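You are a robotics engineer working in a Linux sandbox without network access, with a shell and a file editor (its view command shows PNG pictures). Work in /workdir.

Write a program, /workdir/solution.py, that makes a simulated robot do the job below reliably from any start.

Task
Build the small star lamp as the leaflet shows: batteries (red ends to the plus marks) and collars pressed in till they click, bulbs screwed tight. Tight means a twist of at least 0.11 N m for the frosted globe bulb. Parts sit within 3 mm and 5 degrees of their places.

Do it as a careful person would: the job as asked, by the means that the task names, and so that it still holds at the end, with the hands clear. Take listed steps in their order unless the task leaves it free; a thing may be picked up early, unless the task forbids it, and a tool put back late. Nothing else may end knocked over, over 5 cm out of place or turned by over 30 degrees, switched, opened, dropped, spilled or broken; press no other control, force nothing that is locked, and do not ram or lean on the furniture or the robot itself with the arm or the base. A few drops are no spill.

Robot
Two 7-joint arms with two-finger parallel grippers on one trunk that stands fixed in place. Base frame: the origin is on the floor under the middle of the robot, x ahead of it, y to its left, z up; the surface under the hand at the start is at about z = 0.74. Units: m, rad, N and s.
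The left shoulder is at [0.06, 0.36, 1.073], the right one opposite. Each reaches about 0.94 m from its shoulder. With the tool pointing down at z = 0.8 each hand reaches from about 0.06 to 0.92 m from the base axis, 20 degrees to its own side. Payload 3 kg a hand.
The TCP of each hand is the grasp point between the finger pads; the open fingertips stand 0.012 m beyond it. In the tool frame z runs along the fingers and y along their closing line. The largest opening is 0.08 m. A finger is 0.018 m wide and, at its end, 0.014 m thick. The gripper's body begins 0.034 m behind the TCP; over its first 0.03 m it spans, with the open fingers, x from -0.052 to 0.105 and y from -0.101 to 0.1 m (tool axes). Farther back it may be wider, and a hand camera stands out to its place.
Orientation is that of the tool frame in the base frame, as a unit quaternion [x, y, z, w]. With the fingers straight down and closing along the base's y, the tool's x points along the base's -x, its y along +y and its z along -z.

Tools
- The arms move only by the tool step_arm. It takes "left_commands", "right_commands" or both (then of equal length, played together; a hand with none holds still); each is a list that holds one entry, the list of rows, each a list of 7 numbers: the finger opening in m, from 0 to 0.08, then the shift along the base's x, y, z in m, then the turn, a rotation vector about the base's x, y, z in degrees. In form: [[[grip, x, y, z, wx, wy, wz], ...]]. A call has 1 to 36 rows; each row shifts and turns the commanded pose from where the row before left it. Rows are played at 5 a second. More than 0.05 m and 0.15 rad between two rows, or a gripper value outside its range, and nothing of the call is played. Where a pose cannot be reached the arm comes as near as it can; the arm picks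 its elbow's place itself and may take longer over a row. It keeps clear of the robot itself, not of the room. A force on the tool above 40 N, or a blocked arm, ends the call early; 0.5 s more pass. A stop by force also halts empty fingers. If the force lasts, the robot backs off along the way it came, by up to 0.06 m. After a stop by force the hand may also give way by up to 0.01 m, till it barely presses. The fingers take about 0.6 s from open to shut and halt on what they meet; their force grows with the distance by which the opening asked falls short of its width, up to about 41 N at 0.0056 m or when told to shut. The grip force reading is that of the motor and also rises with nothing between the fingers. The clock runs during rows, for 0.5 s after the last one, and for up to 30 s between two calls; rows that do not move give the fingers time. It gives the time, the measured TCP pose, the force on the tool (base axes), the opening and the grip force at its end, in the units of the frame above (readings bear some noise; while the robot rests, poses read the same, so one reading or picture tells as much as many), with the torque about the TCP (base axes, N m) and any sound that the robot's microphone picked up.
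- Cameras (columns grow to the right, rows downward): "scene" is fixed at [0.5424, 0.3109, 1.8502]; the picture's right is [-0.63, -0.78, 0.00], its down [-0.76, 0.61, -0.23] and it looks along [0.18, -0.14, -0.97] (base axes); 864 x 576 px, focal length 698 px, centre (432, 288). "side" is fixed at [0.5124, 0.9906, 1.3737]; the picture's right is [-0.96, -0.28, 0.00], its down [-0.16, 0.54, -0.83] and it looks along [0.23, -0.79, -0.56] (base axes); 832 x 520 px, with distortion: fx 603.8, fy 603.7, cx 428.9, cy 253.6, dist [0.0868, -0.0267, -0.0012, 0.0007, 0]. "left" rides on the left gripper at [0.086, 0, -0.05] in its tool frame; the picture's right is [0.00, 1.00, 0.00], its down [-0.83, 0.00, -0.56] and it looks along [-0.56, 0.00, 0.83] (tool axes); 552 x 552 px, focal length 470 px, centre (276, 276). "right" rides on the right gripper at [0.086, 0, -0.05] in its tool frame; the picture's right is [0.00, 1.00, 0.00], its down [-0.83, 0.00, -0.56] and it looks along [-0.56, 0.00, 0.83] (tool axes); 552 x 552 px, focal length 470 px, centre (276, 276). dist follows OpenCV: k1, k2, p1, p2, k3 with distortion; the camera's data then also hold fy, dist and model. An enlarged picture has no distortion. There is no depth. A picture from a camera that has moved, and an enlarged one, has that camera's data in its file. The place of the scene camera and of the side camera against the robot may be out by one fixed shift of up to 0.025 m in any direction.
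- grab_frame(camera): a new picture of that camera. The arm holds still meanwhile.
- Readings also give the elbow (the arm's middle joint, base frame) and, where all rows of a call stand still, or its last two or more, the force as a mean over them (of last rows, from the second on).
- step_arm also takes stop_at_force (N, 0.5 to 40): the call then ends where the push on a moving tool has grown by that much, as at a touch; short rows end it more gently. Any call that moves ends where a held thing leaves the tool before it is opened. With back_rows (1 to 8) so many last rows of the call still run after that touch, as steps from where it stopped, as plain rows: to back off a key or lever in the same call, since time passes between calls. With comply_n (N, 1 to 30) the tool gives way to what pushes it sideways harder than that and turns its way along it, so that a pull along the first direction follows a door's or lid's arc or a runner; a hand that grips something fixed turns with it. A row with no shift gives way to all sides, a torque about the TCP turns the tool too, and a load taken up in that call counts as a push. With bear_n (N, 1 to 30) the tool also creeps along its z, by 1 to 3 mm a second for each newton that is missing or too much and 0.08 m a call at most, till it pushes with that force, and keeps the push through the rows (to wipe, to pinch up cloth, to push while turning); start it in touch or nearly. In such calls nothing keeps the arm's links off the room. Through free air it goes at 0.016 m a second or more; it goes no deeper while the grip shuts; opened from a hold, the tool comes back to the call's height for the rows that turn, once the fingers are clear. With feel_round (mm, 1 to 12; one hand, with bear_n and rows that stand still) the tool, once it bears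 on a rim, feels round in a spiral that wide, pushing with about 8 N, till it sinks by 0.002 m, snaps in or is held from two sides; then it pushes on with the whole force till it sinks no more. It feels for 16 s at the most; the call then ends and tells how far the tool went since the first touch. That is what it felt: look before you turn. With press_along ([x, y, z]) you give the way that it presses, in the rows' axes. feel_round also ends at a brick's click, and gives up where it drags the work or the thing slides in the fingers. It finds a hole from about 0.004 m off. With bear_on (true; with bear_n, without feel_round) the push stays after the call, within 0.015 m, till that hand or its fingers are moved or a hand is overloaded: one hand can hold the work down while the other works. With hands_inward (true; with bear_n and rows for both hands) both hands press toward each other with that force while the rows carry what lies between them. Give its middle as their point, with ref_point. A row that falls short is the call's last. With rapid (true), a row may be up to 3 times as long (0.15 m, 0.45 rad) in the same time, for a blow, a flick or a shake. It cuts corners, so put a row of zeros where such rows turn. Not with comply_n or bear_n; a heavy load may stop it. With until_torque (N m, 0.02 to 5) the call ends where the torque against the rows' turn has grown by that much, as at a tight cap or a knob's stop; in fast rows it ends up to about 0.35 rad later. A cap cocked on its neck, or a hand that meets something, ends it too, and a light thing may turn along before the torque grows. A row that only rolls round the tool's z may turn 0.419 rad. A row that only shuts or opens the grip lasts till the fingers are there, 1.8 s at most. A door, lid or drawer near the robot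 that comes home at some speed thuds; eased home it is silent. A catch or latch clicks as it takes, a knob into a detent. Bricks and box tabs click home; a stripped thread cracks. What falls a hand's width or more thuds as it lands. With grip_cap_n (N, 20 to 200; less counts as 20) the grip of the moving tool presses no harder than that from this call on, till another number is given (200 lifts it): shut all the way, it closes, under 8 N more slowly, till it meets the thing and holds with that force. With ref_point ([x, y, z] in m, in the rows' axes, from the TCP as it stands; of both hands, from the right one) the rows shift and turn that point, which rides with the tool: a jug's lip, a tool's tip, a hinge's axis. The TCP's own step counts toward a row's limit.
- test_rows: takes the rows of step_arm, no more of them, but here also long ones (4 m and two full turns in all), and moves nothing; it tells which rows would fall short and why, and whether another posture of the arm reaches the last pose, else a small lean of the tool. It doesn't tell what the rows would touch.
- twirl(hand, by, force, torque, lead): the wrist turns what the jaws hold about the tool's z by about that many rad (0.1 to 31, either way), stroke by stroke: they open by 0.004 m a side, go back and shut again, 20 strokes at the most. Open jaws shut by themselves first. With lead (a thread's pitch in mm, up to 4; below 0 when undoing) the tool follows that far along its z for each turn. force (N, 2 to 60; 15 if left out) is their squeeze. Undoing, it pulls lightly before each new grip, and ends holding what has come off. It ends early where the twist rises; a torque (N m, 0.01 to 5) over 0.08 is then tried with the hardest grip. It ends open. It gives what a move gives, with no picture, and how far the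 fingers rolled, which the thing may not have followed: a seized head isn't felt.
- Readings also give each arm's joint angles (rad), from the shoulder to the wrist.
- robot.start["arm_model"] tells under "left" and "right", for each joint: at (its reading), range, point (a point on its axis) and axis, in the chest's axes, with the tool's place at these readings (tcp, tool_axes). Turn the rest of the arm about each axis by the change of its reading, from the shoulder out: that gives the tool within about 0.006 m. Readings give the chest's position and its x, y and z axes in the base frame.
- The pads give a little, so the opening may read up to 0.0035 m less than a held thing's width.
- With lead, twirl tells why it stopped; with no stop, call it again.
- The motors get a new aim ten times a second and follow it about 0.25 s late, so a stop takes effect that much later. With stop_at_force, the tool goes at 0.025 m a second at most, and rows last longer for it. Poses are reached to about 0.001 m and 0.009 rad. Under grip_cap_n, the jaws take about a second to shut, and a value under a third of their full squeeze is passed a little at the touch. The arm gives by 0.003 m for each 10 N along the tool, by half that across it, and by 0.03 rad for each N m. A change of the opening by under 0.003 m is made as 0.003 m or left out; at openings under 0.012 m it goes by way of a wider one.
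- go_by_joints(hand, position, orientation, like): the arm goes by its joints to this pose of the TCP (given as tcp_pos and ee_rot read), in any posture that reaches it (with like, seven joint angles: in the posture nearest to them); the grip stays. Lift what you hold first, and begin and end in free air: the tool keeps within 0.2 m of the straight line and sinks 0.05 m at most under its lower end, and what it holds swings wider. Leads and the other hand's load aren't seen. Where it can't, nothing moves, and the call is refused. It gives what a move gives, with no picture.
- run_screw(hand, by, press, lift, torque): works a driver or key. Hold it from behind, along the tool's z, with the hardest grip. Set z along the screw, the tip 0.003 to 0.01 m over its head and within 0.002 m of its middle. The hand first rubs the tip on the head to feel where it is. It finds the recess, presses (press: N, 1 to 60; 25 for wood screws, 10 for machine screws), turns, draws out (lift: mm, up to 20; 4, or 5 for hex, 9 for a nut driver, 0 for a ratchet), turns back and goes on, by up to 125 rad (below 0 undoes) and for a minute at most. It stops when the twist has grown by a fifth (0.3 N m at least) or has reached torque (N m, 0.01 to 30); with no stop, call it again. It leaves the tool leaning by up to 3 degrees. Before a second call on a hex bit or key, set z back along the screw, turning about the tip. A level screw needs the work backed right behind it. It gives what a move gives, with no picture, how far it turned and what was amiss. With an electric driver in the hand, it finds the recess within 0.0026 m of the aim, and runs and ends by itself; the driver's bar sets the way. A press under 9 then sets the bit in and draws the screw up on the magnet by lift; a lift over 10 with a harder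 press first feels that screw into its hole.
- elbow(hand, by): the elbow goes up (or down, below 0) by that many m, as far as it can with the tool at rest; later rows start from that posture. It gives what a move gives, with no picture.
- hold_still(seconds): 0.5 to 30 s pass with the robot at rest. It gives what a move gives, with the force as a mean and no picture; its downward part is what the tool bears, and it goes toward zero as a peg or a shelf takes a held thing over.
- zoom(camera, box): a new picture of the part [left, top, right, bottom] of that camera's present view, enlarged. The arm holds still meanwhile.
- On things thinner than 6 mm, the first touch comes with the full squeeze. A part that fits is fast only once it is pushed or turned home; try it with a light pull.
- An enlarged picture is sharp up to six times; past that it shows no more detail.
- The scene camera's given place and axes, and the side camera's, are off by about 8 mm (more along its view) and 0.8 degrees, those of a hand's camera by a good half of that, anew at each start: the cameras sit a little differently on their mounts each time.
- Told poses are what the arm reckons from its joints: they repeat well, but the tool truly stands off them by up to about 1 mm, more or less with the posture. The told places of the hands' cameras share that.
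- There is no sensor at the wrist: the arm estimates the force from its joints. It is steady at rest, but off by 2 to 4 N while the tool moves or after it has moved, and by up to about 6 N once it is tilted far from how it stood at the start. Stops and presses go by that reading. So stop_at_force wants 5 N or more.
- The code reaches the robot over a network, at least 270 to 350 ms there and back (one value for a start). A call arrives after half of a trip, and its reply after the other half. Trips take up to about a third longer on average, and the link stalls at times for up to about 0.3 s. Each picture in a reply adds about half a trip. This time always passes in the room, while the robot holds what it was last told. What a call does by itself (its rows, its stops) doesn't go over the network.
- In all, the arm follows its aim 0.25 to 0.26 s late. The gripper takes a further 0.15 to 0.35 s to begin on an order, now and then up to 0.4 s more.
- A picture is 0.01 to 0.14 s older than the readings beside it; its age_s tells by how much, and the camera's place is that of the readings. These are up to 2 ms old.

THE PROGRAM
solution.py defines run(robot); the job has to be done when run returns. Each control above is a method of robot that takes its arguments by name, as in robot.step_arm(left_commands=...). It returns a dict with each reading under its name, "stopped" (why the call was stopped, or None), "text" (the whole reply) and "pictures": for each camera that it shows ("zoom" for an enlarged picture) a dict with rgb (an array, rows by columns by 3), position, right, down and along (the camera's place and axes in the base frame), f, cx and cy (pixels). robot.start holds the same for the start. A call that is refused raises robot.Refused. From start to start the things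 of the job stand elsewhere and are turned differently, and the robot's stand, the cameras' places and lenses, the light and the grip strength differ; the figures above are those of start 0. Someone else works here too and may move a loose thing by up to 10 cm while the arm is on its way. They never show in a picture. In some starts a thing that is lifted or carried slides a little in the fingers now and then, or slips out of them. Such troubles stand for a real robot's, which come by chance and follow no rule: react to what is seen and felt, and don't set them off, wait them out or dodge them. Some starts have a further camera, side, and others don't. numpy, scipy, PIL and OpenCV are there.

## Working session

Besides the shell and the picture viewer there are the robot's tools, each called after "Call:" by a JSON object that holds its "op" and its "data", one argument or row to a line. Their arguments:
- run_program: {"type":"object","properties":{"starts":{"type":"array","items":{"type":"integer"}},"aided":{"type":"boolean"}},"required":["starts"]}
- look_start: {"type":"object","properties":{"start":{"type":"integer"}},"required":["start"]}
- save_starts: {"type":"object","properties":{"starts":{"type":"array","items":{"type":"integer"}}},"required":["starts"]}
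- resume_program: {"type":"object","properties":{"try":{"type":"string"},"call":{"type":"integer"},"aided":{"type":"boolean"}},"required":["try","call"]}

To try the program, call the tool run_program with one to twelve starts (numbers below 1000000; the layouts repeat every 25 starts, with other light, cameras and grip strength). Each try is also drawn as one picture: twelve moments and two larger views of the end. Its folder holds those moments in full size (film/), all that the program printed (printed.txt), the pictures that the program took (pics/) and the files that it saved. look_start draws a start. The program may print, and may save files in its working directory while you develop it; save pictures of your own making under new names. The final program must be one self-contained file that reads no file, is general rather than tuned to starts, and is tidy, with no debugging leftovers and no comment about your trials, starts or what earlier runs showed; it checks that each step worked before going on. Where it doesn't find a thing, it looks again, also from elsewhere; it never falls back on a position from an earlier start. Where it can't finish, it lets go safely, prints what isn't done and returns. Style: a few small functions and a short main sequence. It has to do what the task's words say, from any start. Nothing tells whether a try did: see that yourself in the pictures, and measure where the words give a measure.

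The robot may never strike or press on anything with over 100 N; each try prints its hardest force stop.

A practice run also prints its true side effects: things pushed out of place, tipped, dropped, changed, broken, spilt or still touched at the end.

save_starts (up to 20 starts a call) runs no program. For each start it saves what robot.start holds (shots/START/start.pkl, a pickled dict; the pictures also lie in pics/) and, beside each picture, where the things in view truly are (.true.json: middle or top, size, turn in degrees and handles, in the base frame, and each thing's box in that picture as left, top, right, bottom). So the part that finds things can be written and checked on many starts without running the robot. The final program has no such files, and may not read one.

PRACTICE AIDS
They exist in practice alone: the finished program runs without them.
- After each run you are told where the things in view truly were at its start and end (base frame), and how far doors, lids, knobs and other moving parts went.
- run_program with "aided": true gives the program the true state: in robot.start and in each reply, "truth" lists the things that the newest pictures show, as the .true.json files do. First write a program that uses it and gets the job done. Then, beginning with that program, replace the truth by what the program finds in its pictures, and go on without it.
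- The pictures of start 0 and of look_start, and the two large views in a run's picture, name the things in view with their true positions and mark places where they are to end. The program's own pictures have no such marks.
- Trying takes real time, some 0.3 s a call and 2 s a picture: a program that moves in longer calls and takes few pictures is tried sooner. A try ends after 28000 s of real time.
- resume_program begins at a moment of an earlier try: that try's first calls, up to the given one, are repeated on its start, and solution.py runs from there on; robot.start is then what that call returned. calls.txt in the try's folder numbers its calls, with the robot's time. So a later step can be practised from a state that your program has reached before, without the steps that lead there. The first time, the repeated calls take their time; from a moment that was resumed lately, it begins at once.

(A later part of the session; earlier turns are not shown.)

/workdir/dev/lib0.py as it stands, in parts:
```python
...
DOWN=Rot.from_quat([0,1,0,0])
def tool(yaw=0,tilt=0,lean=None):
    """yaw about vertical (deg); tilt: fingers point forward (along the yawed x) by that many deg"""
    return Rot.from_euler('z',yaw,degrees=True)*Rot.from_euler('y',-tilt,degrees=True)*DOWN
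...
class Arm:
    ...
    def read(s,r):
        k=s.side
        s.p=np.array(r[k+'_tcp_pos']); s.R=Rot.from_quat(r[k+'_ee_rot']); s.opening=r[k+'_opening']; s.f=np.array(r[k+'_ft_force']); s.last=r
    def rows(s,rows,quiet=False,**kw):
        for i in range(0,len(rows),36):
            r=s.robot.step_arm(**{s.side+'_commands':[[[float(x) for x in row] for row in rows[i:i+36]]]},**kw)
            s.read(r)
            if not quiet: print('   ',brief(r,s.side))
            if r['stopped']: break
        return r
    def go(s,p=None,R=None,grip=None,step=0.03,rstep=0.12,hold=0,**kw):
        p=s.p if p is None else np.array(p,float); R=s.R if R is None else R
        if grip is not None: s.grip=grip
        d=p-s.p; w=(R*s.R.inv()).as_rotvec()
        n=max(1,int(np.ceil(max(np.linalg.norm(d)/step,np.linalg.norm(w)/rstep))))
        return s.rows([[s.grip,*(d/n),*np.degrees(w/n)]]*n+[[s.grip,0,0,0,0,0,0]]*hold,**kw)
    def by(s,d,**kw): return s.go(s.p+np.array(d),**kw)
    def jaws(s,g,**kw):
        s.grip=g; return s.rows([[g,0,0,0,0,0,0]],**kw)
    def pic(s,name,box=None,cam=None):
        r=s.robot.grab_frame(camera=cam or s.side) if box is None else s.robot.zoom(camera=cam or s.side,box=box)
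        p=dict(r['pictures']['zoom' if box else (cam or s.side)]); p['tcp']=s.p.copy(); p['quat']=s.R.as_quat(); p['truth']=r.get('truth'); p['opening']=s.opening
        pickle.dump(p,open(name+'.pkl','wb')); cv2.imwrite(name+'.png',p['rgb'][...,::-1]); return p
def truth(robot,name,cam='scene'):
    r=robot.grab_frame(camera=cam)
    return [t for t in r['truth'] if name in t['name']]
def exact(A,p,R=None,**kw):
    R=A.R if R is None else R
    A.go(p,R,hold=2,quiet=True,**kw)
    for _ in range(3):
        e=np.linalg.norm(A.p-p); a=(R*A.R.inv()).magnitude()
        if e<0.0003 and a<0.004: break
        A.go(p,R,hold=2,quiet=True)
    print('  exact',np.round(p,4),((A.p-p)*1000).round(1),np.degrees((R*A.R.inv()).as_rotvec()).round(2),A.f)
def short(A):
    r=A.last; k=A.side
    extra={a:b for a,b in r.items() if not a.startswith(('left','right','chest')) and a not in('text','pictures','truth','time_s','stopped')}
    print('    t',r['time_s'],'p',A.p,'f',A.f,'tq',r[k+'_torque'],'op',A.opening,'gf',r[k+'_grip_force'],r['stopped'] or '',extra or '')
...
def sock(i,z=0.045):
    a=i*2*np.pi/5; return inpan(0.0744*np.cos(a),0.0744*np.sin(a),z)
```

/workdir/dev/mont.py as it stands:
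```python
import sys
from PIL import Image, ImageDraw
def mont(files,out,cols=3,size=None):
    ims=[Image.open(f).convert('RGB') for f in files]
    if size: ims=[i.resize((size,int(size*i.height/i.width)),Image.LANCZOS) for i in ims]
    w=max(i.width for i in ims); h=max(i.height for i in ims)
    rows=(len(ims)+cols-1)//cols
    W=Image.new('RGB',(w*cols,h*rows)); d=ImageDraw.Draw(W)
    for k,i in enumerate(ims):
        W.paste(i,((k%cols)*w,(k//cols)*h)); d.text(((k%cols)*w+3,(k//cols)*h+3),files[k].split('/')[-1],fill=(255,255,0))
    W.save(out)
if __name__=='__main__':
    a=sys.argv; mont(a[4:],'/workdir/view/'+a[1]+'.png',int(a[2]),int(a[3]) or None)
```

Call:
{"op": "resume_program", "data": {
  "try": "006_start0",
  "call": 126,
  "aided": true
}}

```text
start 0: the program ran to its end; ended at 347 s after 116 calls; force stops 0; side effects: none; picture: runs/007_start0/film.png
truly, at the start (base frame, m): black star pan middle [0.774, 0.147, 0.762], turned -96.0 degrees; copper star face middle [0.763, 0.485, 0.753], turned -68.0 degrees; blue battery middle [0.598, -0.039, 0.753], turned -92.0 degrees; blue battery middle [0.639, -0.041, 0.753], turned -91.0 degrees; brass collar middle [0.708, -0.045, 0.747], turned -114.0 degrees; brass collar middle [0.727, -0.098, 0.747], turned -84.0 degrees; brass collar middle [0.711, -0.206, 0.747], turned -89.0 degrees; brass collar middle [0.628, -0.132, 0.747], turned -114.0 degrees; brass collar middle [0.76, -0.269, 0.747], turned -68.0 degrees; frosted globe bulb middle [0.876, -0.069, 0.773], turned -89.0 degrees; frosted globe bulb middle [0.877, -0.137, 0.773], turned -89.0 degrees; frosted globe bulb middle [0.878, -0.205, 0.773], turned -89.0 degrees; frosted globe bulb middle [0.812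, -0.104, 0.773], turned -89.0 degrees; frosted globe bulb middle [0.813, -0.172, 0.773], turned -89.0 degrees; gingerbread fence middle [0.699, -0.397, 0.77], turned -90.0 degrees; flat-topped fir biscuit middle [0.749, -0.402, 0.785], turned -90.0 degrees
truly, at the end (base frame, m): black star pan middle [0.774, 0.147, 0.762], turned -96.0 degrees; copper star face middle [0.773, 0.147, 0.78], turned -96.0 degrees; blue battery middle [0.747, 0.15, 0.756], turned -96.0 degrees; blue battery middle [0.776, 0.147, 0.756], turned -96.0 degrees; brass collar middle [0.792, 0.216, 0.777], turned -75.0 degrees; brass collar middle [0.727, -0.098, 0.747], turned -84.0 degrees; brass collar middle [0.777, 0.076, 0.777], turned -73.0 degrees; brass collar middle [0.628, -0.132, 0.747], turned -114.0 degrees; brass collar middle [0.76, -0.269, 0.747], turned -68.0 degrees; frosted globe bulb middle [0.876, -0.069, 0.773], turned -89.0 degrees; frosted globe bulb middle [0.877, -0.137, 0.773], turned -89.0 degrees; frosted globe bulb middle [0.878, -0.205, 0.773], turned -89.0 degrees; frosted globe bulb middle [0.777, 0.076, 0.806], turned -76.0 degrees; frosted globe bulb middle [0.813, -0.172, 0.773], turned -89.0 degrees; battery rest middle [0.619, -0.04, 0.744], turned -92.0 degrees; gingerbread fence middle [0.699, -0.397, 0.77], turned -90.0 degrees
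 0.8124 -0.1039  0.8517] f [0.2 0.1 0.2] tq [-0.23, 0.07, 0.24] op 0.0328 gf 41.0  
  exact [0.7772 0.0756 0.826 ] [ 0.2 -0.1  0.2] [-0.02 -0.26 -0.32] [-0.2 -0.2  0.9]
    t 322.2 p [0.7775 0.0757 0.8246] f [ 0.1 -0.2  1.1] tq [-0.24, 0.1, 0.0] op 0.0328 gf 40.4  
    t 323.6 p [0.7775 0.0758 0.8232] f [-0.2  0.8  0.2] tq [-0.41, -0.19, 0.05] op 0.0328 gf 40.6  
    t 325.0 p [0.7776 0.0756 0.8217] f [ 0.3  0.6 -0.3] tq [-0.47, -0.04, 0.08] op 0.0328 gf 41.1  
    t 326.4 p [0.7776 0.0756 0.8197] f [0.7 1.4 0.2] tq [-0.43, 0.01, 0.08] op 0.0328 gf 41.6  
    t 327.9 p [0.7775 0.0759 0.8186] f [1.2 1.4 0.5] tq [-0.45, 0.06, 0.2] op 0.0328 gf 40.5  
    t 329.3 p [0.7775 0.0758 0.8165] f [1.3 1.3 0.8] tq [-0.25, 0.11, 0.08] op 0.0328 gf 40.7  
    t 330.8 p [0.7774 0.0753 0.8149] f [-1.4  1.1  1.7] tq [-0.24, -0.01, 0.04] op 0.0328 gf 41.1  
    t 332.2 p [0.7774 0.0753 0.8149] f [-0.4  0.2  3.4] tq [-0.38, 0.11, 0.14] op 0.0328 gf 41.3  
    t 333.7 p [0.7774 0.0753 0.8149] f [-1.4 -0.5  7.3] tq [-0.35, 0.19, 0.11] op 0.0328 gf 40.9  
    t 335.1 p [0.7774 0.0753 0.8149] f [-1.5 -1.9  8. ] tq [-0.13, 0.17, 0.17] op 0.0328 gf 41.3  
    t 336.5 p [0.7775 0.0753 0.8149] f [-2.8 -1.6  9.7] tq [-0.31, 0.04, 0.21] op 0.0328 gf 40.8  
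    t 337.9 p [0.7775 0.0754 0.8149] f [-5.3 -4.2 13.3] tq [-0.2, 0.14, 0.16] op 0.0328 gf 41.0  
    time_s: 340.7 | right_tcp_pos: [0.7774, 0.0753, 0.8148] | right_ee_rot: [-0.267, 0.947, 0.05, 0.17] | right_ft_force: [-0.3, 0.7, 0.8] | right_mean force: [0.13, 0.76, 1.21] | right_torque: [-0.4, -0.15, 0.16] | right_opening: 0.0548 | right_grip_force: 0.0
[{'name': 'frosted globe bulb', 'centre': [0.876, -0.069, 0.773], 'size': [0.035, 0.035, 0.056], 'yaw': -89.0, 'tilt': 0, 'foot_top_z': [0.745, 0.8]}, {'name': 'frosted globe bulb', 'centre': [0.877, -0.137, 0.773], 'size': [0.035, 0.035, 0.056], 'yaw': -89.0, 'tilt': 0, 'foot_top_z': [0.745, 0.8]}, {'name': 'frosted globe bulb', 'centre': [0.878, -0.205, 0.773], 'size': [0.035, 0.035, 0.056], 'yaw': -89.0, 'tilt': 0, 'foot_top_z': [0.745, 0.8]}, {'name': 'frosted globe bulb', 'centre': [0.777, 0.076, 0.806], 'size': [0.035, 0.035, 0.056], 'yaw': -76.0, 'tilt': 0, 'foot_top_z': [0.778, 0.833]}, {'name': 'frosted globe bulb', 'centre': [0.813, -0.172, 0.773], 'size': [0.035, 0.035, 0.056], 'yaw': -89.0, 'tilt': 0, 'foot_top_z': [0.745, 0.8]}, {'name': 'bulb stand', 'centre': [0.845, -0.138, 0.75], 'size': [0.19, 0.116, 0.02], 'yaw': -89.0, 'tilt': 0, 'foot_top_z': [0.74, 0.76]}]
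```

```bash
cd /workdir/runs/007_start0; cut -c1-230 printed.txt | head -64; tail -3 calls.txt; python3 ../../dev/mont.py a 4 430 c0held.png c0over.png c0in.png c0after.png c1pre.png c1over.png c1in.png c1after.png u0look.png u0pre.png u0held.png u0over.png u0in.png u0rel.png u0after.png
```

```text
  exact [ 0.708 -0.045  0.757] [-0.4  0.7 -0.1] [ 0.07 -0.15 -0.12] [ 1.  -0.4  1. ]
    time_s: 193.7 | left_tcp_pos: [0.7076, -0.0443, 0.7569] | left_ee_rot: [0.341, 0.94, -0.001, -0.001] | left_ft_force: [1.1, -0.4, 1.1] | left_mean force: [1.05, -0.47, 1.06] | left_torque: [0.1, 0.1, 0.21] | left_opening: 0.02
  exact [0.7912 0.2164 0.805 ] [-0.3  0.2 -0.1] [0.   0.   0.34] [ 0.3 -0.9  0.3]
    t 206.4 p [0.7909 0.2166 0.8031] f [ 0.6 -1.   1.1] tq [0.1, -0.12, 0.26] op 0.0293 gf 41.2  
    t 207.8 p [0.7909 0.2165 0.801 ] f [ 0.4 -0.9  0.9] tq [0.22, -0.09, 0.28] op 0.0293 gf 40.3  
    t 209.3 p [0.7912 0.216  0.7997] f [ 0.5 -2.5  2.3] tq [0.23, -0.03, 0.22] op 0.0293 gf 40.4  
    t 210.7 p [0.7913 0.216  0.7971] f [-0.2 -3.4  1.7] tq [0.21, -0.12, 0.09] op 0.0293 gf 40.7  
    t 212.2 p [0.7911 0.216  0.7944] f [ 0.5 -1.2  0.7] tq [0.19, -0.11, 0.13] op 0.0293 gf 41.0  
    t 213.6 p [0.7911 0.2159 0.7928] f [ 0.4 -0.6  0.9] tq [0.22, -0.05, 0.2] op 0.0293 gf 41.1  
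    t 215.0 p [0.7913 0.2159 0.7908] f [ 0.1 -0.4  0.5] tq [0.11, -0.07, 0.26] op 0.0293 gf 40.7  
    t 216.5 p [0.7913 0.2163 0.7891] f [-0.7 -2.6  0.3] tq [0.01, -0.1, 0.21] op 0.0293 gf 41.3  
    t 217.9 p [0.7913 0.2159 0.7882] f [-0.7 -0.9  2.8] tq [0.06, -0.06, 0.22] op 0.0293 gf 40.2  
    t 219.3 p [0.7915 0.2159 0.7881] f [-3.8 -1.2  6.7] tq [0.07, -0.03, 0.21] op 0.0293 gf 41.2  
    t 220.8 p [0.7914 0.2158 0.788 ] f [-1.4 -1.   9.1] tq [0.05, -0.01, 0.22] op 0.0293 gf 41.1  
    t 222.2 p [0.7915 0.2158 0.788 ] f [-6.3  0.6 13.3] tq [0.11, 0.06, 0.17] op 0.0293 gf 40.7  
    t 223.7 p [0.7915 0.2157 0.7878] f [-5.1 -0.3 15.7] tq [0.09, 0.04, 0.18] op 0.0293 gf 41.0  
    t 225.1 p [0.7912 0.2156 0.787 ] f [-12.    0.5  19.5] tq [0.1, 0.12, 0.19] op 0.0293 gf 40.9  {'heard': 'snap'}
    t 226.6 p [0.7912 0.2156 0.7869] f [-13.6   0.8  22.7] tq [0.15, 0.14, 0.25] op 0.0293 gf 41.4  
    t 228.0 p [0.7913 0.2156 0.7868] f [-15.2   1.1  26. ] tq [0.21, 0.19, 0.28] op 0.0293 gf 40.7  
    t 229.4 p [0.7914 0.2156 0.7867] f [-14.1   0.3  28.8] tq [0.24, 0.22, 0.28] op 0.0293 gf 40.9  
    t 230.8 p [0.7915 0.2155 0.7865] f [-15.    0.3  30.4] tq [0.29, 0.23, 0.31] op 0.0293 gf 41.0  
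    time_s: 233.6 | left_tcp_pos: [0.7913, 0.2153, 0.787] | left_ee_rot: [0.001, 1.0, 0.004, 0.001] | left_ft_force: [-1.0, -1.9, 2.2] | left_mean force: [-0.14, -1.4, 1.89] | left_torque: [0.13, -0.09, 0.21] | left_opening: 0.04 
  exact [ 0.711  -0.206   0.7586] [ 0.   0.  -0.3] [-0.17  0.16 -0.36] [0.7 0.5 0.2]
    time_s: 251.2 | right_tcp_pos: [0.7111, -0.2059, 0.7584] | right_ee_rot: [-0.117, 0.978, 0.022, 0.174] | right_ft_force: [0.6, 0.5, 0.0] | right_mean force: [0.6, 0.56, 0.02] | right_torque: [-0.33, -0.03, 0.07] | right_openin
  exact [0.7772 0.0756 0.8066] [-0.3  0.3 -0.1] [-0.16  0.19 -0.22] [1.  0.4 0.3]
    t 263.4 p [0.777  0.0762 0.8046] f [ 0.2  0.3 -0.5] tq [-0.09, 0.04, -0.01] op 0.0293 gf 40.7  
    t 264.9 p [0.7768 0.0764 0.8025] f [0.7 1.1 0.7] tq [-0.43, 0.14, 0.06] op 0.0293 gf 41.1  
    t 266.4 p [0.7774 0.0758 0.8014] f [1.1 0.6 1.1] tq [-0.39, 0.0, 0.15] op 0.0293 gf 41.1  
    t 267.8 p [0.7776 0.0753 0.7982] f [2.7 0.1 1.1] tq [-0.38, 0.11, 0.08] op 0.0293 gf 41.0  
    t 269.3 p [0.7774 0.0753 0.797 ] f [3.5 0.3 2. ] tq [-0.47, 0.04, 0.22] op 0.0293 gf 41.2  
    t 270.7 p [0.7775 0.0754 0.7948] f [ 3.5 -0.4  1.4] tq [-0.44, 0.08, 0.02] op 0.0293 gf 40.6  
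    t 272.2 p [0.7771 0.0757 0.7925] f [ 3.8 -0.6  1.6] tq [-0.2, 0.13, 0.09] op 0.0293 gf 40.9  
    t 273.6 p [0.7772 0.0756 0.7902] f [1.4 0.3 0.4] tq [-0.05, 0.03, -0.1] op 0.0293 gf 41.2  
    t 275.1 p [0.7775 0.0757 0.7895] f [0.5 0.4 2.5] tq [-0.25, -0.11, 0.02] op 0.0293 gf 41.1  
    t 276.5 p [0.7777 0.0758 0.7895] f [-0.3 -0.1  5.6] tq [-0.26, -0.1, 0.02] op 0.0293 gf 40.9  
    t 277.9 p [0.7778 0.076  0.7894] f [-0.9 -2.   8.6] tq [-0.31, -0.07, 0.03] op 0.0293 gf 41.1  
    t 279.4 p [0.7779 0.076  0.7894] f [-2.4 -3.  11.5] tq [-0.32, -0.05, 0.02] op 0.0293 gf 41.3  
    t 280.9 p [0.778  0.076  0.7894] f [-4.1 -4.2 14.6] tq [-0.33, -0.01, 0.02] op 0.0293 gf 40.9  
    t 282.3 p [0.778  0.076  0.7893] f [-3.3 -2.7 16.6] tq [-0.38, 0.03, 0.04] op 0.0293 gf 40.9  
    t 283.8 p [0.778  0.076  0.7893] f [-5.3 -3.9 19.9] tq [-0.41, 0.1, 0.07] op 0.0293 gf 41.1  
    t 285.2 p [0.778  0.076  0.7892] f [-7.2 -4.9 22.8] tq [-0.44, 0.07, 0.08] op 0.0293 gf 40.6  
    t 286.7 p [0.7785 0.0759 0.7888] f [-7.9 -5.4 24. ] tq [-0.43, 0.08, 0.09] op 0.0293 gf 40.1  
    t 288.1 p [0.7786 0.0762 0.788 ] f [-8.2 -5.7 26.4] tq [-0.46, 0.07, 0.11] op 0.0293 gf 40.3  
    t 289.5 p [0.7789 0.0764 0.7871] f [-8.5 -6.  27.8] tq [-0.5, 0.04, 0.06] op 0.0293 gf 41.1  
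    t 290.9 p [0.7789 0.0765 0.7869] f [-8.1 -5.3 29.9] tq [-0.5, 0.06, 0.07] op 0.0293 gf 40.9  
    t 292.4 p [0.7787 0.0763 0.7854] f [-12.5  -8.6  32.3] tq [-0.54, 0.13, 0.11] op 0.0293 gf 41.2  {'heard': 'snap'}
    time_s: 295.5 | right_tcp_pos: [0.7783, 0.077, 0.7859] | right_ee_rot: [-0.267, 0.946, 0.049, 0.176] | right_ft_force: [-1.2, 2.2, 1.7] | right_mean force: [-0.54, 1.2, 1.41] | right_torque: [-0.24, 0.09, 0.08] | right_opening
[{'name': 'brass collar', 'centre': [0.792, 0.216, 0.777], 'size': [0.031, 0.031, 0.014], 'yaw': -75.0, 'tilt': 0, 'foot_top_z': [0.77, 0.784]}, {'name': 'brass collar', 'centre': [0.727, -0.098, 0.747], 'size': [0.031, 0.031, 0.0
  exact [ 0.812  -0.104   0.7825] [ 0.7 -0.4 -0.2] [-0.38  0.26  0.15] [ 0.4  0.1 -0.1]
    time_s: 310.1 | right_tcp_pos: [0.8127, -0.1044, 0.7823] | right_ee_rot: [-0.159, 0.971, 0.031, 0.174] | right_ft_force: [0.4, 0.2, 0.0] | right_mean force: [0.42, 0.2, 0.0] | right_torque: [-0.47, 0.08, 0.07] | right_opening:
    t 311.5 p [ 0.8124 -0.1039  0.8517] f [0.2 0.1 0.2] tq [-0.23, 0.07, 0.24] op 0.0328 gf 41.0  
  exact [0.7772 0.0756 0.826 ] [ 0.2 -0.1  0.2] [-0.02 -0.26 -0.32] [-0.2 -0.2  0.9]
    t 322.2 p [0.7775 0.0757 0.8246] f [ 0.1 -0.2  1.1] tq [-0.24, 0.1, 0.0] op 0.0328 gf 40.4  
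    t 323.6 p [0.7775 0.0758 0.8232] f [-0.2  0.8  0.2] tq [-0.41, -0.19, 0.05] op 0.0328 gf 40.6  
    t 325.0 p [0.7776 0.0756 0.8217] f [ 0.3  0.6 -0.3] tq [-0.47, -0.04, 0.08] op 0.0328 gf 41.1  
    t 326.4 p [0.7776 0.0756 0.8197] f [0.7 1.4 0.2] tq [-0.43, 0.01, 0.08] op 0.0328 gf 41.6  
    t 327.9 p [0.7775 0.0759 0.8186] f [1.2 1.4 0.5] tq [-0.45, 0.06, 0.2] op 0.0328 gf 40.5  
    t 329.3 p [0.7775 0.0758 0.8165] f [1.3 1.3 0.8] tq [-0.25, 0.11, 0.08] op 0.0328 gf 40.7  
    t 330.8 p [0.7774 0.0753 0.8149] f [-1.4  1.1  1.7] tq [-0.24, -0.01, 0.04] op 0.0328 gf 41.1  
    t 332.2 p [0.7774 0.0753 0.8149] f [-0.4  0.2  3.4] tq [-0.38, 0.11, 0.14] op 0.0328 gf 41.3  
    t 333.7 p [0.7774 0.0753 0.8149] f [-1.4 -0.5  7.3] tq [-0.35, 0.19, 0.11] op 0.0328 gf 40.9  
    t 335.1 p [0.7774 0.0753 0.8149] f [-1.5 -1.9  8. ] tq [-0.13, 0.17, 0.17] op 0.0328 gf 41.3  
    t 336.5 p [0.7775 0.0753 0.8149] f [-2.8 -1.6  9.7] tq [-0.31, 0.04, 0.21] op 0.0328 gf 40.8  
    t 337.9 p [0.7775 0.0754 0.8149] f [-5.3 -4.2 13.3] tq [-0.2, 0.14, 0.16] op 0.0328 gf 41.0  
240 342.9 s grab_frame
241 343.4 s grab_frame
242 346.6 s step_arm
```

View /workdir/view/a.png

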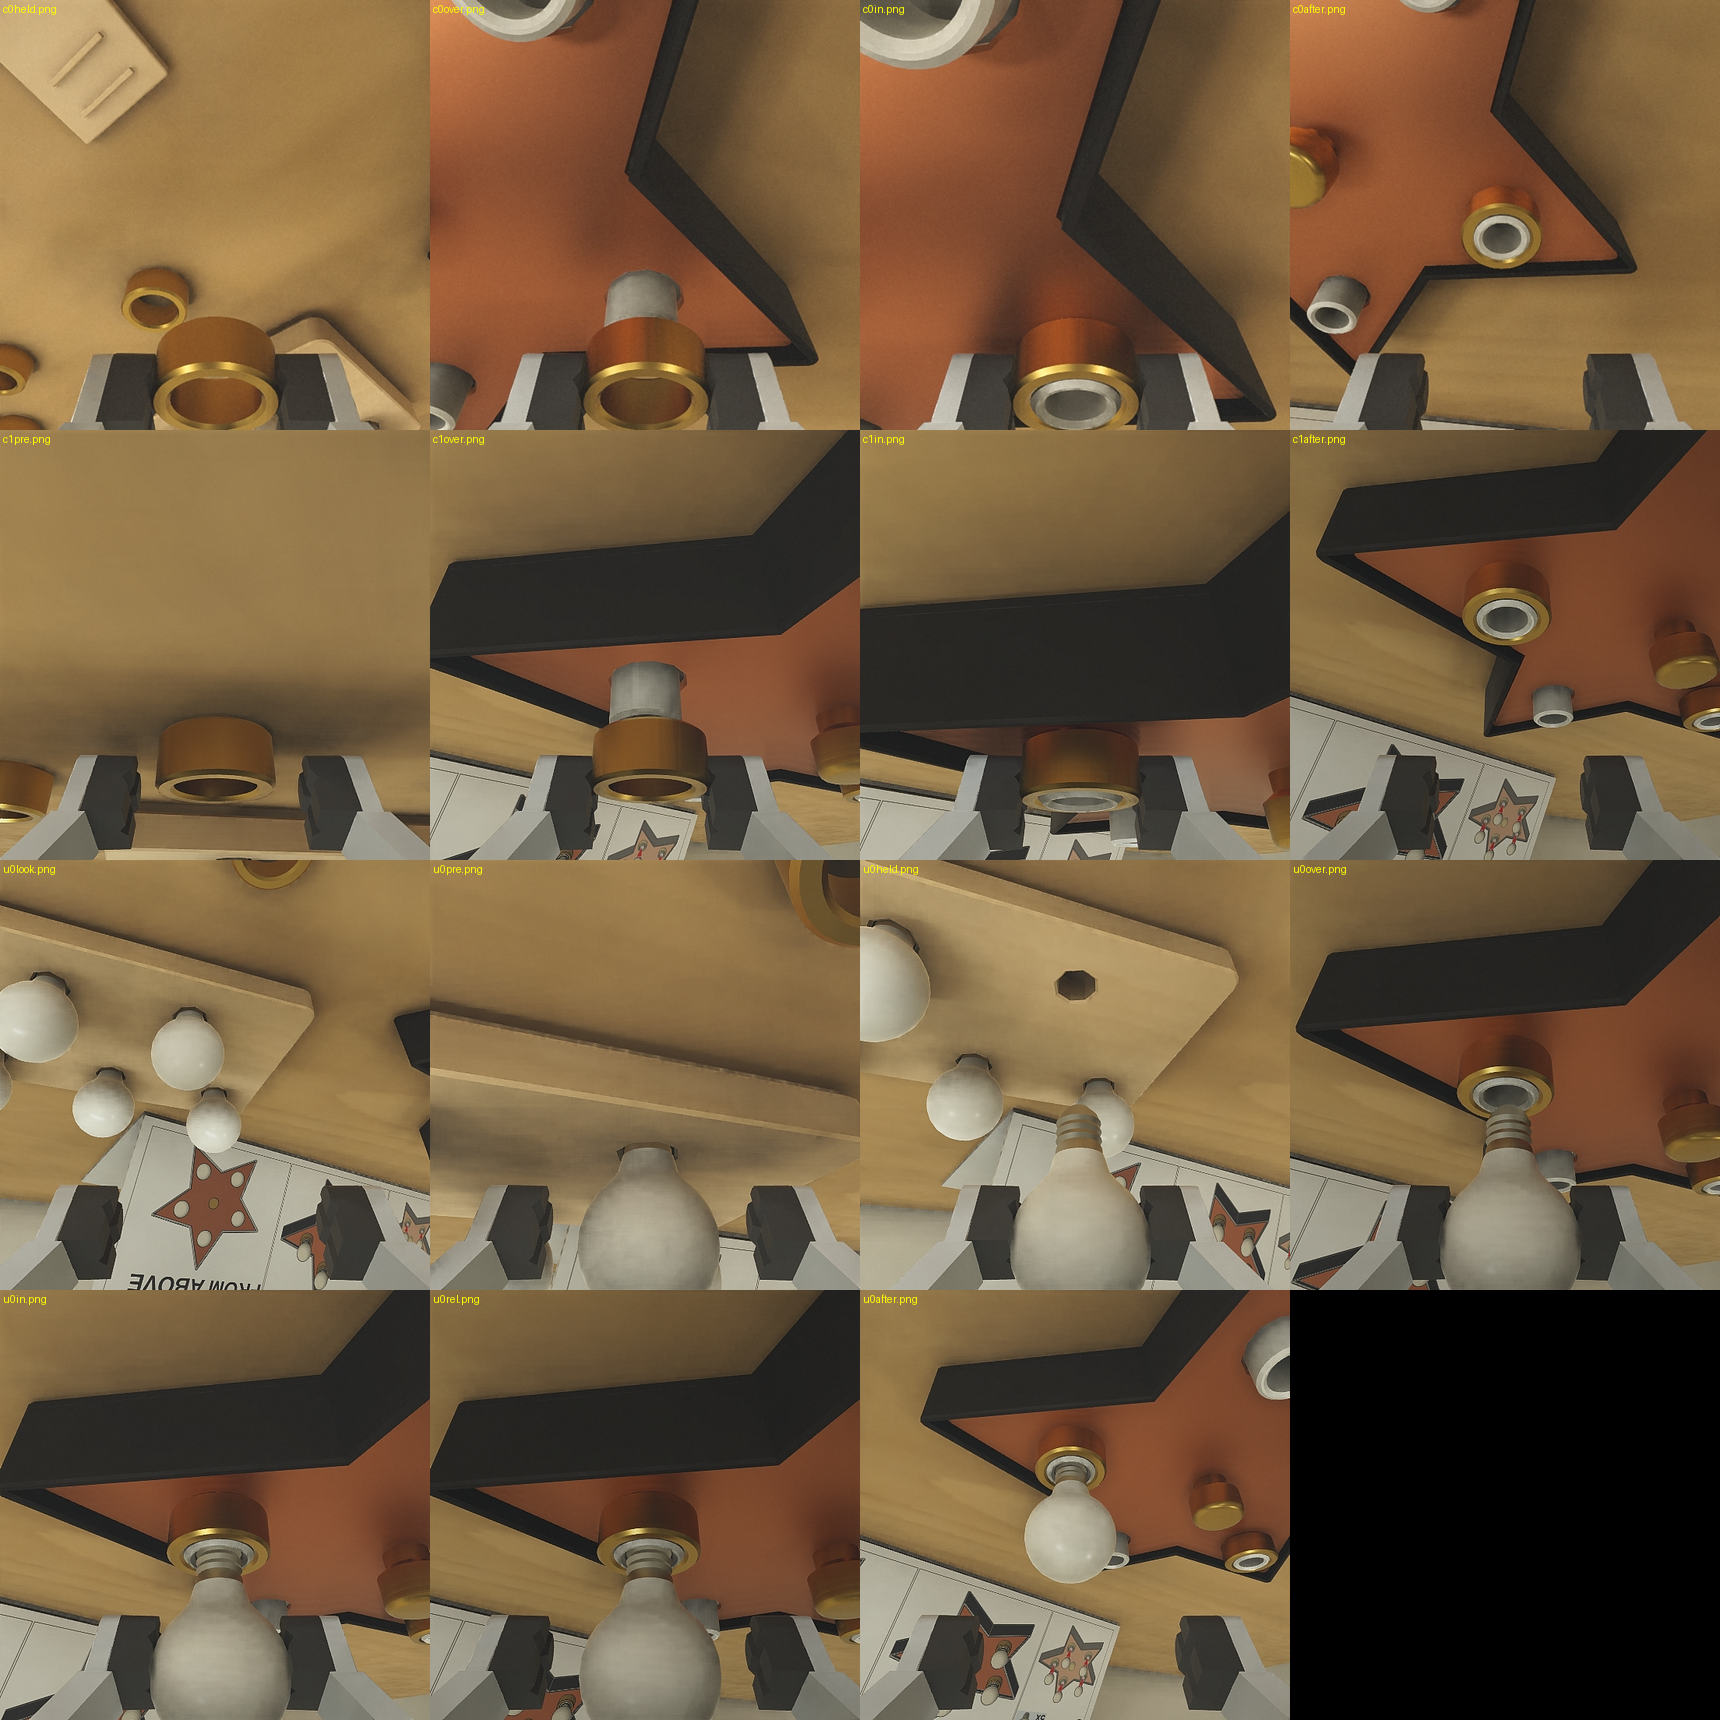

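```bash
cd /workdir/dev; cat > e5.py <<'E'
def run(robot):
    L=Arm(robot,'left'); R=Arm(robot,'right')
    s=sock(4,0.0755)
    L.go(s+[0,0,0.07],tool(0),grip=0.05,quiet=True); exact(L,s,tool(0),step=0.02); L.pic('t0')
    for i in range(5):
        r=robot.twirl(hand='left',by=5,force=15,torque=0.15,lead=2.5); L.read(r); print(r['text'].replace('\n',' | '))
        L.grip=L.opening; L.pic(f't{i+1}')
        print([t for t in truth(robot,'','left') if t['centre'][1]>0 and 'collar' not in t['name']])
    L.by([0,0,0.06]); L.go([0.68,0.08,0.88],tool(0,10)); L.pic('tend')
E
cat lib0.py e5.py > ../solution.py
```

```text
(no output)
```

Call:
{"op": "resume_program", "data": {
  "try": "007_start0",
  "call": 242,
  "aided": true
}}

```text
start 0: the program ran to its end; ended at 481 s after 24 calls; force stops 0; side effects: none; picture: runs/008_start0/film.png
truly, at the start (base frame, m): black star pan middle [0.774, 0.147, 0.762], turned -96.0 degrees; copper star face middle [0.763, 0.485, 0.753], turned -68.0 degrees; blue battery middle [0.598, -0.039, 0.753], turned -92.0 degrees; blue battery middle [0.639, -0.041, 0.753], turned -91.0 degrees; brass collar middle [0.708, -0.045, 0.747], turned -114.0 degrees; brass collar middle [0.727, -0.098, 0.747], turned -84.0 degrees; brass collar middle [0.711, -0.206, 0.747], turned -89.0 degrees; brass collar middle [0.628, -0.132, 0.747], turned -114.0 degrees; brass collar middle [0.76, -0.269, 0.747], turned -68.0 degrees; frosted globe bulb middle [0.876, -0.069, 0.773], turned -89.0 degrees; frosted globe bulb middle [0.877, -0.137, 0.773], turned -89.0 degrees; frosted globe bulb middle [0.878, -0.205, 0.773], turned -89.0 degrees; frosted globe bulb middle [0.812, -0.104, 0.773], turned -89.0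 degrees; frosted globe bulb middle [0.813, -0.172, 0.773], turned -89.0 degrees; gingerbread fence middle [0.699, -0.397, 0.77], turned -90.0 degrees; flat-topped fir biscuit middle [0.749, -0.402, 0.785], turned -90.0 degrees
truly, at the end (base frame, m): black star pan middle [0.773, 0.147, 0.762], turned -97.0 degrees; copper star face middle [0.772, 0.148, 0.78], turned -97.0 degrees; brass collar middle [0.791, 0.216, 0.777], turned -75.0 degrees; brass collar middle [0.727, -0.098, 0.747], turned -84.0 degrees; brass collar middle [0.775, 0.076, 0.777], turned -74.0 degrees; brass collar middle [0.628, -0.132, 0.747], turned -114.0 degrees; brass collar middle [0.76, -0.269, 0.747], turned -68.0 degrees; frosted globe bulb middle [0.876, -0.069, 0.773], turned -89.0 degrees; frosted globe bulb middle [0.877, -0.137, 0.773], turned -89.0 degrees; frosted globe bulb middle [0.878, -0.205, 0.773], turned -89.0 degrees; frosted globe bulb middle [0.775, 0.076, 0.797], turned -73.0 degrees; frosted globe bulb middle [0.813, -0.172, 0.773], turned -89.0 degrees; battery rest middle [0.619, -0.04, 0.744], turned -92.0 degrees; gingerbread fence middle [0.699, -0.397, 0.77], turned -90.0 degrees; flat-topped fir biscuit middle [0.749, -0.402, 0.785], turned -90.0 degrees; bulb stand middle [0.845, -0.138, 0.75], turned -89.0 degrees
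96] | right_elbow: [0.214, -0.3408, 1.3611] | chest position: [0.0001, 0.0, 1.073] | chest axes: [[1.0, 0.0, 0.0], [0.0, 1.0, 0.0], [0.0, 0.0, 1.0]] | fingers rolled: 3.438 | strokes: 4 | stopped: the twist at the wrist rose to the torque asked for
[{'name': 'black star pan', 'centre': [0.773, 0.147, 0.762], 'size': [0.263, 0.25, 0.045], 'yaw': -97.0, 'tilt': 0, 'foot_top_z': [0.74, 0.785]}, {'name': 'copper star face', 'centre': [0.772, 0.148, 0.78], 'size': [0.246, 0.234, 0.025], 'yaw': -97.0, 'tilt': 0, 'foot_top_z': [0.767, 0.792]}, {'name': 'frosted globe bulb', 'centre': [0.775, 0.076, 0.797], 'size': [0.035, 0.035, 0.056], 'yaw': -70.0, 'tilt': 0, 'foot_top_z': [0.769, 0.825]}]
time_s: 473.8 | left_tcp_pos: [0.7749, 0.0755, 0.8076] | left_ee_rot: [0.832, 0.555, 0.006, 0.0] | left_ft_force: [-0.3, -0.4, 0.4] | left_mean force: [-0.3, -0.39, 0.43] | left_torque: [0.21, -0.17, 0.12] | left_opening: 0.0515 | left_grip_force: 0.0 | left_joint angles: [0.211, 1.068, 0.271, 1.108, -0.295, 0.991, -1.457] | left_elbow: [0.3638, 0.2721, 1.1551] | right_tcp_pos: [0.601, -0.2003, 0.9007] | right_ee_rot: [-0.267, 0.948, 0.048, 0.168] | right_ft_force: [0.6, 0.9, 0.1] | right_mean force: [0.56, 0.94, 0.23] | right_torque: [-0.3, 0.24, -0.04] | right_opening: 0.0548 | right_grip_force: 0.0 | right_joint angles: [-0.056, 0.244, 0.337, 2.398, 0.11, 0.176, -0.396] | right_elbow: [0.214, -0.3408, 1.3611] | chest position: [0.0001, 0.0, 1.073] | chest axes: [[1.0, 0.0, 0.0], [0.0, 1.0, 0.0], [0.0, 0.0, 1.0]] | fingers rolled: 0.035 | strokes: 2 | stopped: the twist at the wrist rose to the torque asked for
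[{'name': 'black star pan', 'centre': [0.773, 0.147, 0.762], 'size': [0.263, 0.25, 0.045], 'yaw': -97.0, 'tilt': 0, 'foot_top_z': [0.74, 0.785]}, {'name': 'copper star face', 'centre': [0.772, 0.148, 0.78], 'size': [0.246, 0.234, 0.025], 'yaw': -97.0, 'tilt': 0, 'foot_top_z': [0.767, 0.792]}, {'name': 'frosted globe bulb', 'centre': [0.775, 0.076, 0.797], 'size': [0.035, 0.035, 0.056], 'yaw': -73.0, 'tilt': 0, 'foot_top_z': [0.769, 0.825]}]
    time_s: 476.1 | left_tcp_pos: [0.775, 0.0754, 0.8681] | left_ee_rot: [0.832, 0.555, 0.007, 0.001] | left_ft_force: [0.4, -0.7, -0.2] | left_torque: [0.06, -0.17, -0.04] | left_opening: 0.0515 | left_grip_force: 0.1
    time_s: 480.4 | left_tcp_pos: [0.6793, 0.0805, 0.8796] | left_ee_rot: [0.0, 0.996, 0.0, 0.087] | left_ft_force: [0.6, 0.5, 0.3] | left_torque: [-0.04, -0.02, -0.03] | left_opening: 0.0515 | left_grip_force: 0.0
```

```bash
cd /workdir/runs/008_start0; sed -E 's/\| left_joint.*chest axes[^|]*//; s/.size.: \[[^]]*\], //g' printed.txt | cut -c1-420; python3 ../../dev/mont.py a 4 430 t0.png t1.png t2.png t3.png t4.png t5.png tend.png
```

```text
  exact [0.7772 0.0756 0.8155] [-0.1 -0.1 -0.2] [-0.11 -0.23 -0.46] [-1.3 -1.1  1.3]
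time_s: 377.8 | left_tcp_pos: [0.7757, 0.0742, 0.8132] | left_ee_rot: [0.799, 0.601, 0.003, -0.002] | left_ft_force: [0.6, 0.6, 0.8] | left_mean force: [0.54, 0.59, 0.77] | left_torque: [0.04, 0.06, 0.08] | left_opening: 0.0513 | left_grip_force: 0.1 | fingers rolled: 4.992 | strokes: 3
[{'name': 'black star pan', 'centre': [0.774, 0.146, 0.762], 'yaw': -96.0, 'tilt': 0, 'foot_top_z': [0.74, 0.785]}, {'name': 'copper star face', 'centre': [0.773, 0.147, 0.78], 'yaw': -96.0, 'tilt': 0, 'foot_top_z': [0.767, 0.792]}, {'name': 'frosted globe bulb', 'centre': [0.776, 0.075, 0.803], 'yaw': -4.0, 'tilt': 0, 'foot_top_z': [0.776, 0.831]}]
time_s: 399.4 | left_tcp_pos: [0.7754, 0.0749, 0.8109] | left_ee_rot: [0.961, -0.278, 0.001, -0.003] | left_ft_force: [-0.8, -0.6, 1.6] | left_mean force: [-0.74, -0.47, 1.59] | left_torque: [0.07, -0.12, 0.16] | left_opening: 0.0513 | left_grip_force: 0.1 | fingers rolled: 4.992 | strokes: 3
[{'name': 'black star pan', 'centre': [0.774, 0.146, 0.762], 'yaw': -96.0, 'tilt': 0, 'foot_top_z': [0.74, 0.785]}, {'name': 'copper star face', 'centre': [0.772, 0.147, 0.78], 'yaw': -96.0, 'tilt': 0, 'foot_top_z': [0.767, 0.792]}, {'name': 'frosted globe bulb', 'centre': [0.776, 0.075, 0.801], 'yaw': 70.0, 'tilt': 0, 'foot_top_z': [0.773, 0.829]}]
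time_s: 430.4 | left_tcp_pos: [0.7759, 0.0754, 0.8091] | left_ee_rot: [0.933, 0.359, 0.004, -0.004] | left_ft_force: [-0.4, 0.4, 0.6] | left_mean force: [-0.75, 0.44, 0.52] | left_torque: [-0.1, -0.01, -0.01] | left_opening: 0.0513 | left_grip_force: 0.1 | fingers rolled: 4.992 | strokes: 3
[{'name': 'black star pan', 'centre': [0.773, 0.147, 0.762], 'yaw': -96.0, 'tilt': 0, 'foot_top_z': [0.74, 0.785]}, {'name': 'copper star face', 'centre': [0.772, 0.147, 0.78], 'yaw': -96.0, 'tilt': 0, 'foot_top_z': [0.767, 0.792]}, {'name': 'frosted globe bulb', 'centre': [0.775, 0.075, 0.799], 'yaw': 143.0, 'tilt': 0, 'foot_top_z': [0.771, 0.827]}]
time_s: 459.6 | left_tcp_pos: [0.7749, 0.0755, 0.8077] | left_ee_rot: [0.819, 0.574, 0.007, 0.001] | left_ft_force: [-0.2, -0.1, -0.1] | left_mean force: [-0.17, -0.09, 0.0] | left_torque: [0.02, -0.09, 0.12] | left_opening: 0.0515 | left_grip_force: 0.0 | fingers rolled: 3.438 | strokes: 4 | stopped: the twist at the wrist rose to the torque asked for
[{'name': 'black star pan', 'centre': [0.773, 0.147, 0.762], 'yaw': -97.0, 'tilt': 0, 'foot_top_z': [0.74, 0.785]}, {'name': 'copper star face', 'centre': [0.772, 0.148, 0.78], 'yaw': -97.0, 'tilt': 0, 'foot_top_z': [0.767, 0.792]}, {'name': 'frosted globe bulb', 'centre': [0.775, 0.076, 0.797], 'yaw': -70.0, 'tilt': 0, 'foot_top_z': [0.769, 0.825]}]
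time_s: 473.8 | left_tcp_pos: [0.7749, 0.0755, 0.8076] | left_ee_rot: [0.832, 0.555, 0.006, 0.0] | left_ft_force: [-0.3, -0.4, 0.4] | left_mean force: [-0.3, -0.39, 0.43] | left_torque: [0.21, -0.17, 0.12] | left_opening: 0.0515 | left_grip_force: 0.0 | fingers rolled: 0.035 | strokes: 2 | stopped: the twist at the wrist rose to the torque asked for
[{'name': 'black star pan', 'centre': [0.773, 0.147, 0.762], 'yaw': -97.0, 'tilt': 0, 'foot_top_z': [0.74, 0.785]}, {'name': 'copper star face', 'centre': [0.772, 0.148, 0.78], 'yaw': -97.0, 'tilt': 0, 'foot_top_z': [0.767, 0.792]}, {'name': 'frosted globe bulb', 'centre': [0.775, 0.076, 0.797], 'yaw': -73.0, 'tilt': 0, 'foot_top_z': [0.769, 0.825]}]
    time_s: 476.1 | left_tcp_pos: [0.775, 0.0754, 0.8681] | left_ee_rot: [0.832, 0.555, 0.007, 0.001] | left_ft_force: [0.4, -0.7, -0.2] | left_torque: [0.06, -0.17, -0.04] | left_opening: 0.0515 | left_grip_force: 0.1
    time_s: 480.4 | left_tcp_pos: [0.6793, 0.0805, 0.8796] | left_ee_rot: [0.0, 0.996, 0.0, 0.087] | left_ft_force: [0.6, 0.5, 0.3] | left_torque: [-0.04, -0.02, -0.03] | left_opening: 0.0515 | left_grip_force: 0.0
```

View /workdir/view/a.png

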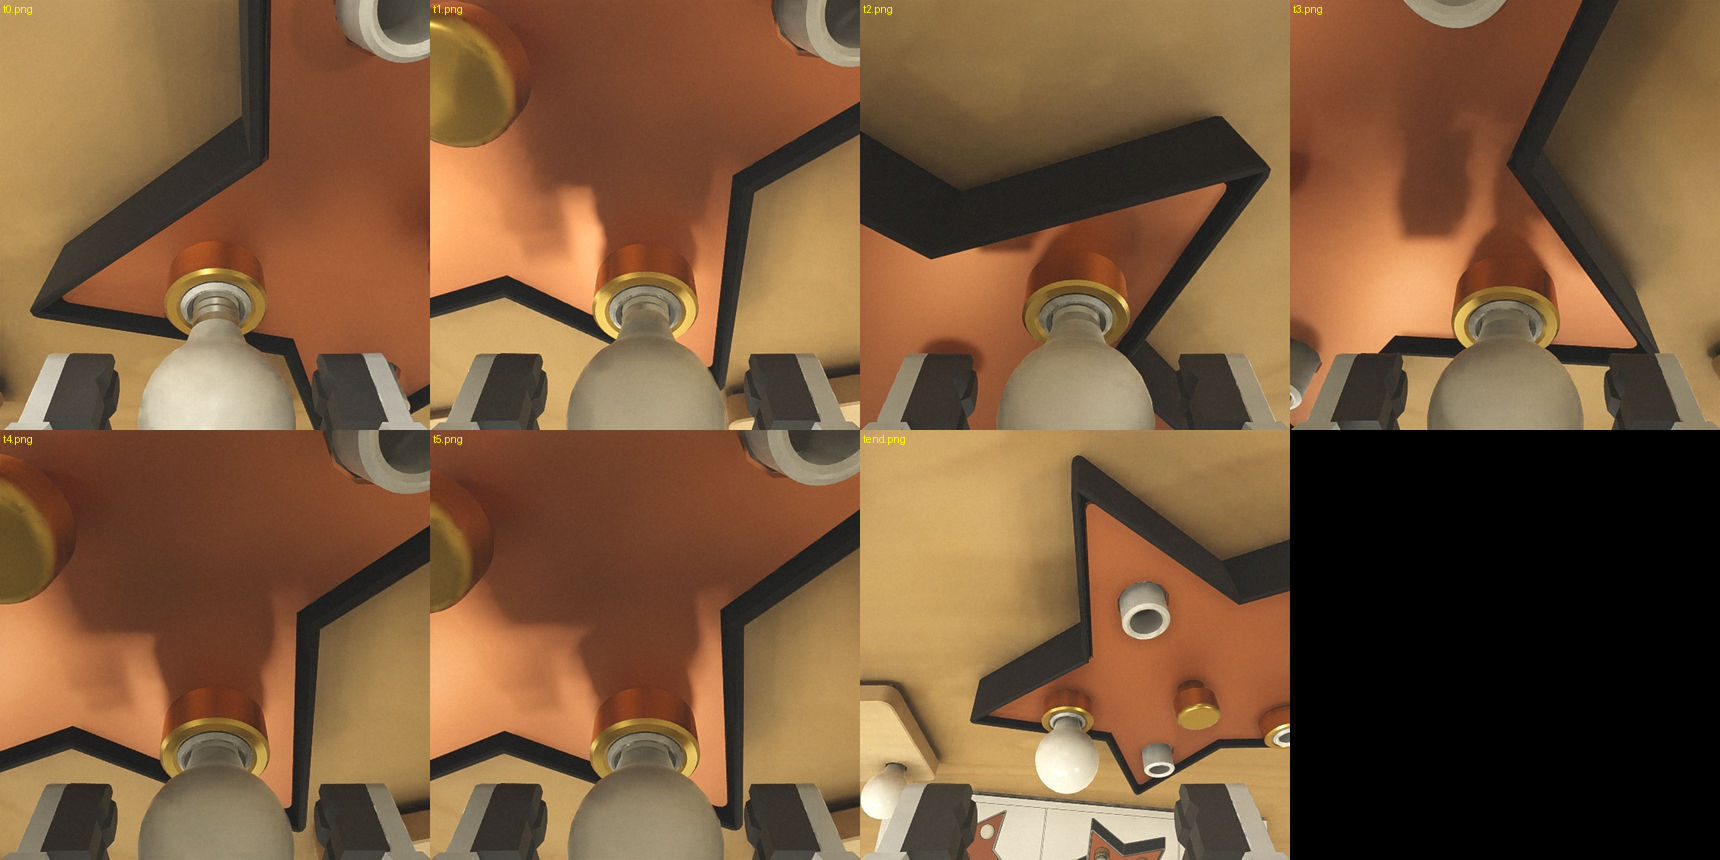

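```bash
cd /workdir; ls -ld --time-style=full-iso runs/*; ls -l --time-style=full-iso dev/e*.py; cat runs/008_start0/calls.txt | tail -26; cd dev; cat > e6.py <<'E'
def run(robot):
    L=Arm(robot,'left')
    def tr():
        T=truth(robot,'','left'); print('      ',[(t['name'][:7],t['yaw'],t['centre']) for t in T if t['centre'][1]>0 and ('bulb' in t['name'] or 'pan' in t['name'])])
    L.grip=0.05
    L.rows([[0.05,0,0,0,0,0,20]]*3,quiet=True); short(L); tr()
    L.jaws(0.0,quiet=True); short(L)
    L.rows([[0,0,0,-0.0028*10/360,0,0,-10]]*11+[[0,0,0,0,0,0,0]]*3,quiet=True); short(L); tr()
    for i in range(36):
        L.rows([[0,0,0,0,0,0,-3]]+[[0,0,0,0,0,0,0]]*3,quiet=True); short(L); print('       yaw',(L.R*DOWN.inv()).as_euler('zyx',degrees=True).round(2))
        if i%3==2: tr()
    L.jaws(0.05,quiet=True); short(L); tr()
E
cat lib0.py e6.py > ../solution.py
```

```text
drwxr-xr-x 4 agent agent 4096 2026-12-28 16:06:58.708541221 +0000 runs/003_start0
drwxr-xr-x 4 agent agent 4096 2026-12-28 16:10:36.636549186 +0000 runs/004_start0
drwxr-xr-x 4 agent agent 4096 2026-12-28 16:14:52.236558528 +0000 runs/005_start0
drwxr-xr-x 4 agent agent 4096 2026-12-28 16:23:42.828577921 +0000 runs/006_start0
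drwxr-xr-x 4 agent agent 4096 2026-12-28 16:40:06.100613859 +0000 runs/007_start0
drwxr-xr-x 4 agent agent 4096 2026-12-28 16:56:10.612649111 +0000 runs/008_start0
-rw-r--r-- 1 agent agent 1142 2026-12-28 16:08:25.223889722 +0000 dev/e1.py
-rw-r--r-- 1 agent agent  703 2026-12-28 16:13:19.739232398 +0000 dev/e2.py
-rw-r--r-- 1 agent agent 1436 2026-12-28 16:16:00.024561006 +0000 dev/e3.py
-rw-r--r-- 1 agent agent 1717 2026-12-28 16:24:44.459724275 +0000 dev/e4.py
-rw-r--r-- 1 agent agent  535 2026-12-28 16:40:38.829248980 +0000 dev/e5.py
241 343.4 s grab_frame
242 346.6 s step_arm
243 350.4 s step_arm
244 352.5 s step_arm
245 353.9 s step_arm
246 355.3 s step_arm
247 356.8 s step_arm
248 357.1 s grab_frame
249 377.8 s twirl
250 378.2 s grab_frame
251 378.7 s grab_frame
252 399.4 s twirl
253 399.7 s grab_frame
254 400.3 s grab_frame
255 430.4 s twirl
256 430.8 s grab_frame
257 431.4 s grab_frame
258 459.6 s twirl
259 460.0 s grab_frame
260 460.5 s grab_frame
261 473.8 s twirl
262 474.2 s grab_frame
263 474.7 s grab_frame
264 476.1 s step_arm
265 480.4 s step_arm
266 480.7 s grab_frame
```

```bash
cd /workdir/dev; cat > e6.py <<'E'
def run(robot):
    L=Arm(robot,'left')
    def tr():
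        T=truth(robot,'','left'); print('      ',[(t['name'][:7],t['yaw'],t['centre']) for t in T if t['centre'][1]>0 and ('bulb' in t['name'] or 'pan' in t['name'])])
    s=sock(4,0.0755)
    L.go(s+[0,0,0.07],tool(80),grip=0.046,quiet=True); exact(L,s,tool(80),step=0.02)
    print(L.last['text'])
    Z=[0,0,0,0,0,0]
    for k in range(3):
        L.rows([[0.0]+Z],quiet=True); short(L)
        L.rows([[0,0,0,-0.00282*23/360,0,0,-23]]*13,quiet=True,until_torque=0.08); short(L)
        L.rows([[0.046]+Z]+[[0.046,0,0,0,0,0,23]]*13,quiet=True); short(L); tr()
    L.jaws(0.0,quiet=True); short(L)
    L.rows([[0,0,0,-0.00282*10/360,0,0,-10]]*14+[[0]+Z]*2,quiet=True); short(L); tr()
    for i in range(32):
        d=3 if i<20 else 7
        L.rows([[0,0,0,0,0,0,-d]]+[[0]+Z]*2,quiet=True); short(L); print('       yaw',(L.R*DOWN.inv()).as_euler('zyx',degrees=True).round(2))
        if i%3==2: tr()
    L.jaws(0.05,quiet=True); short(L); tr()
E
cat lib0.py e6.py > ../solution.py
```

```text
(no output)
```

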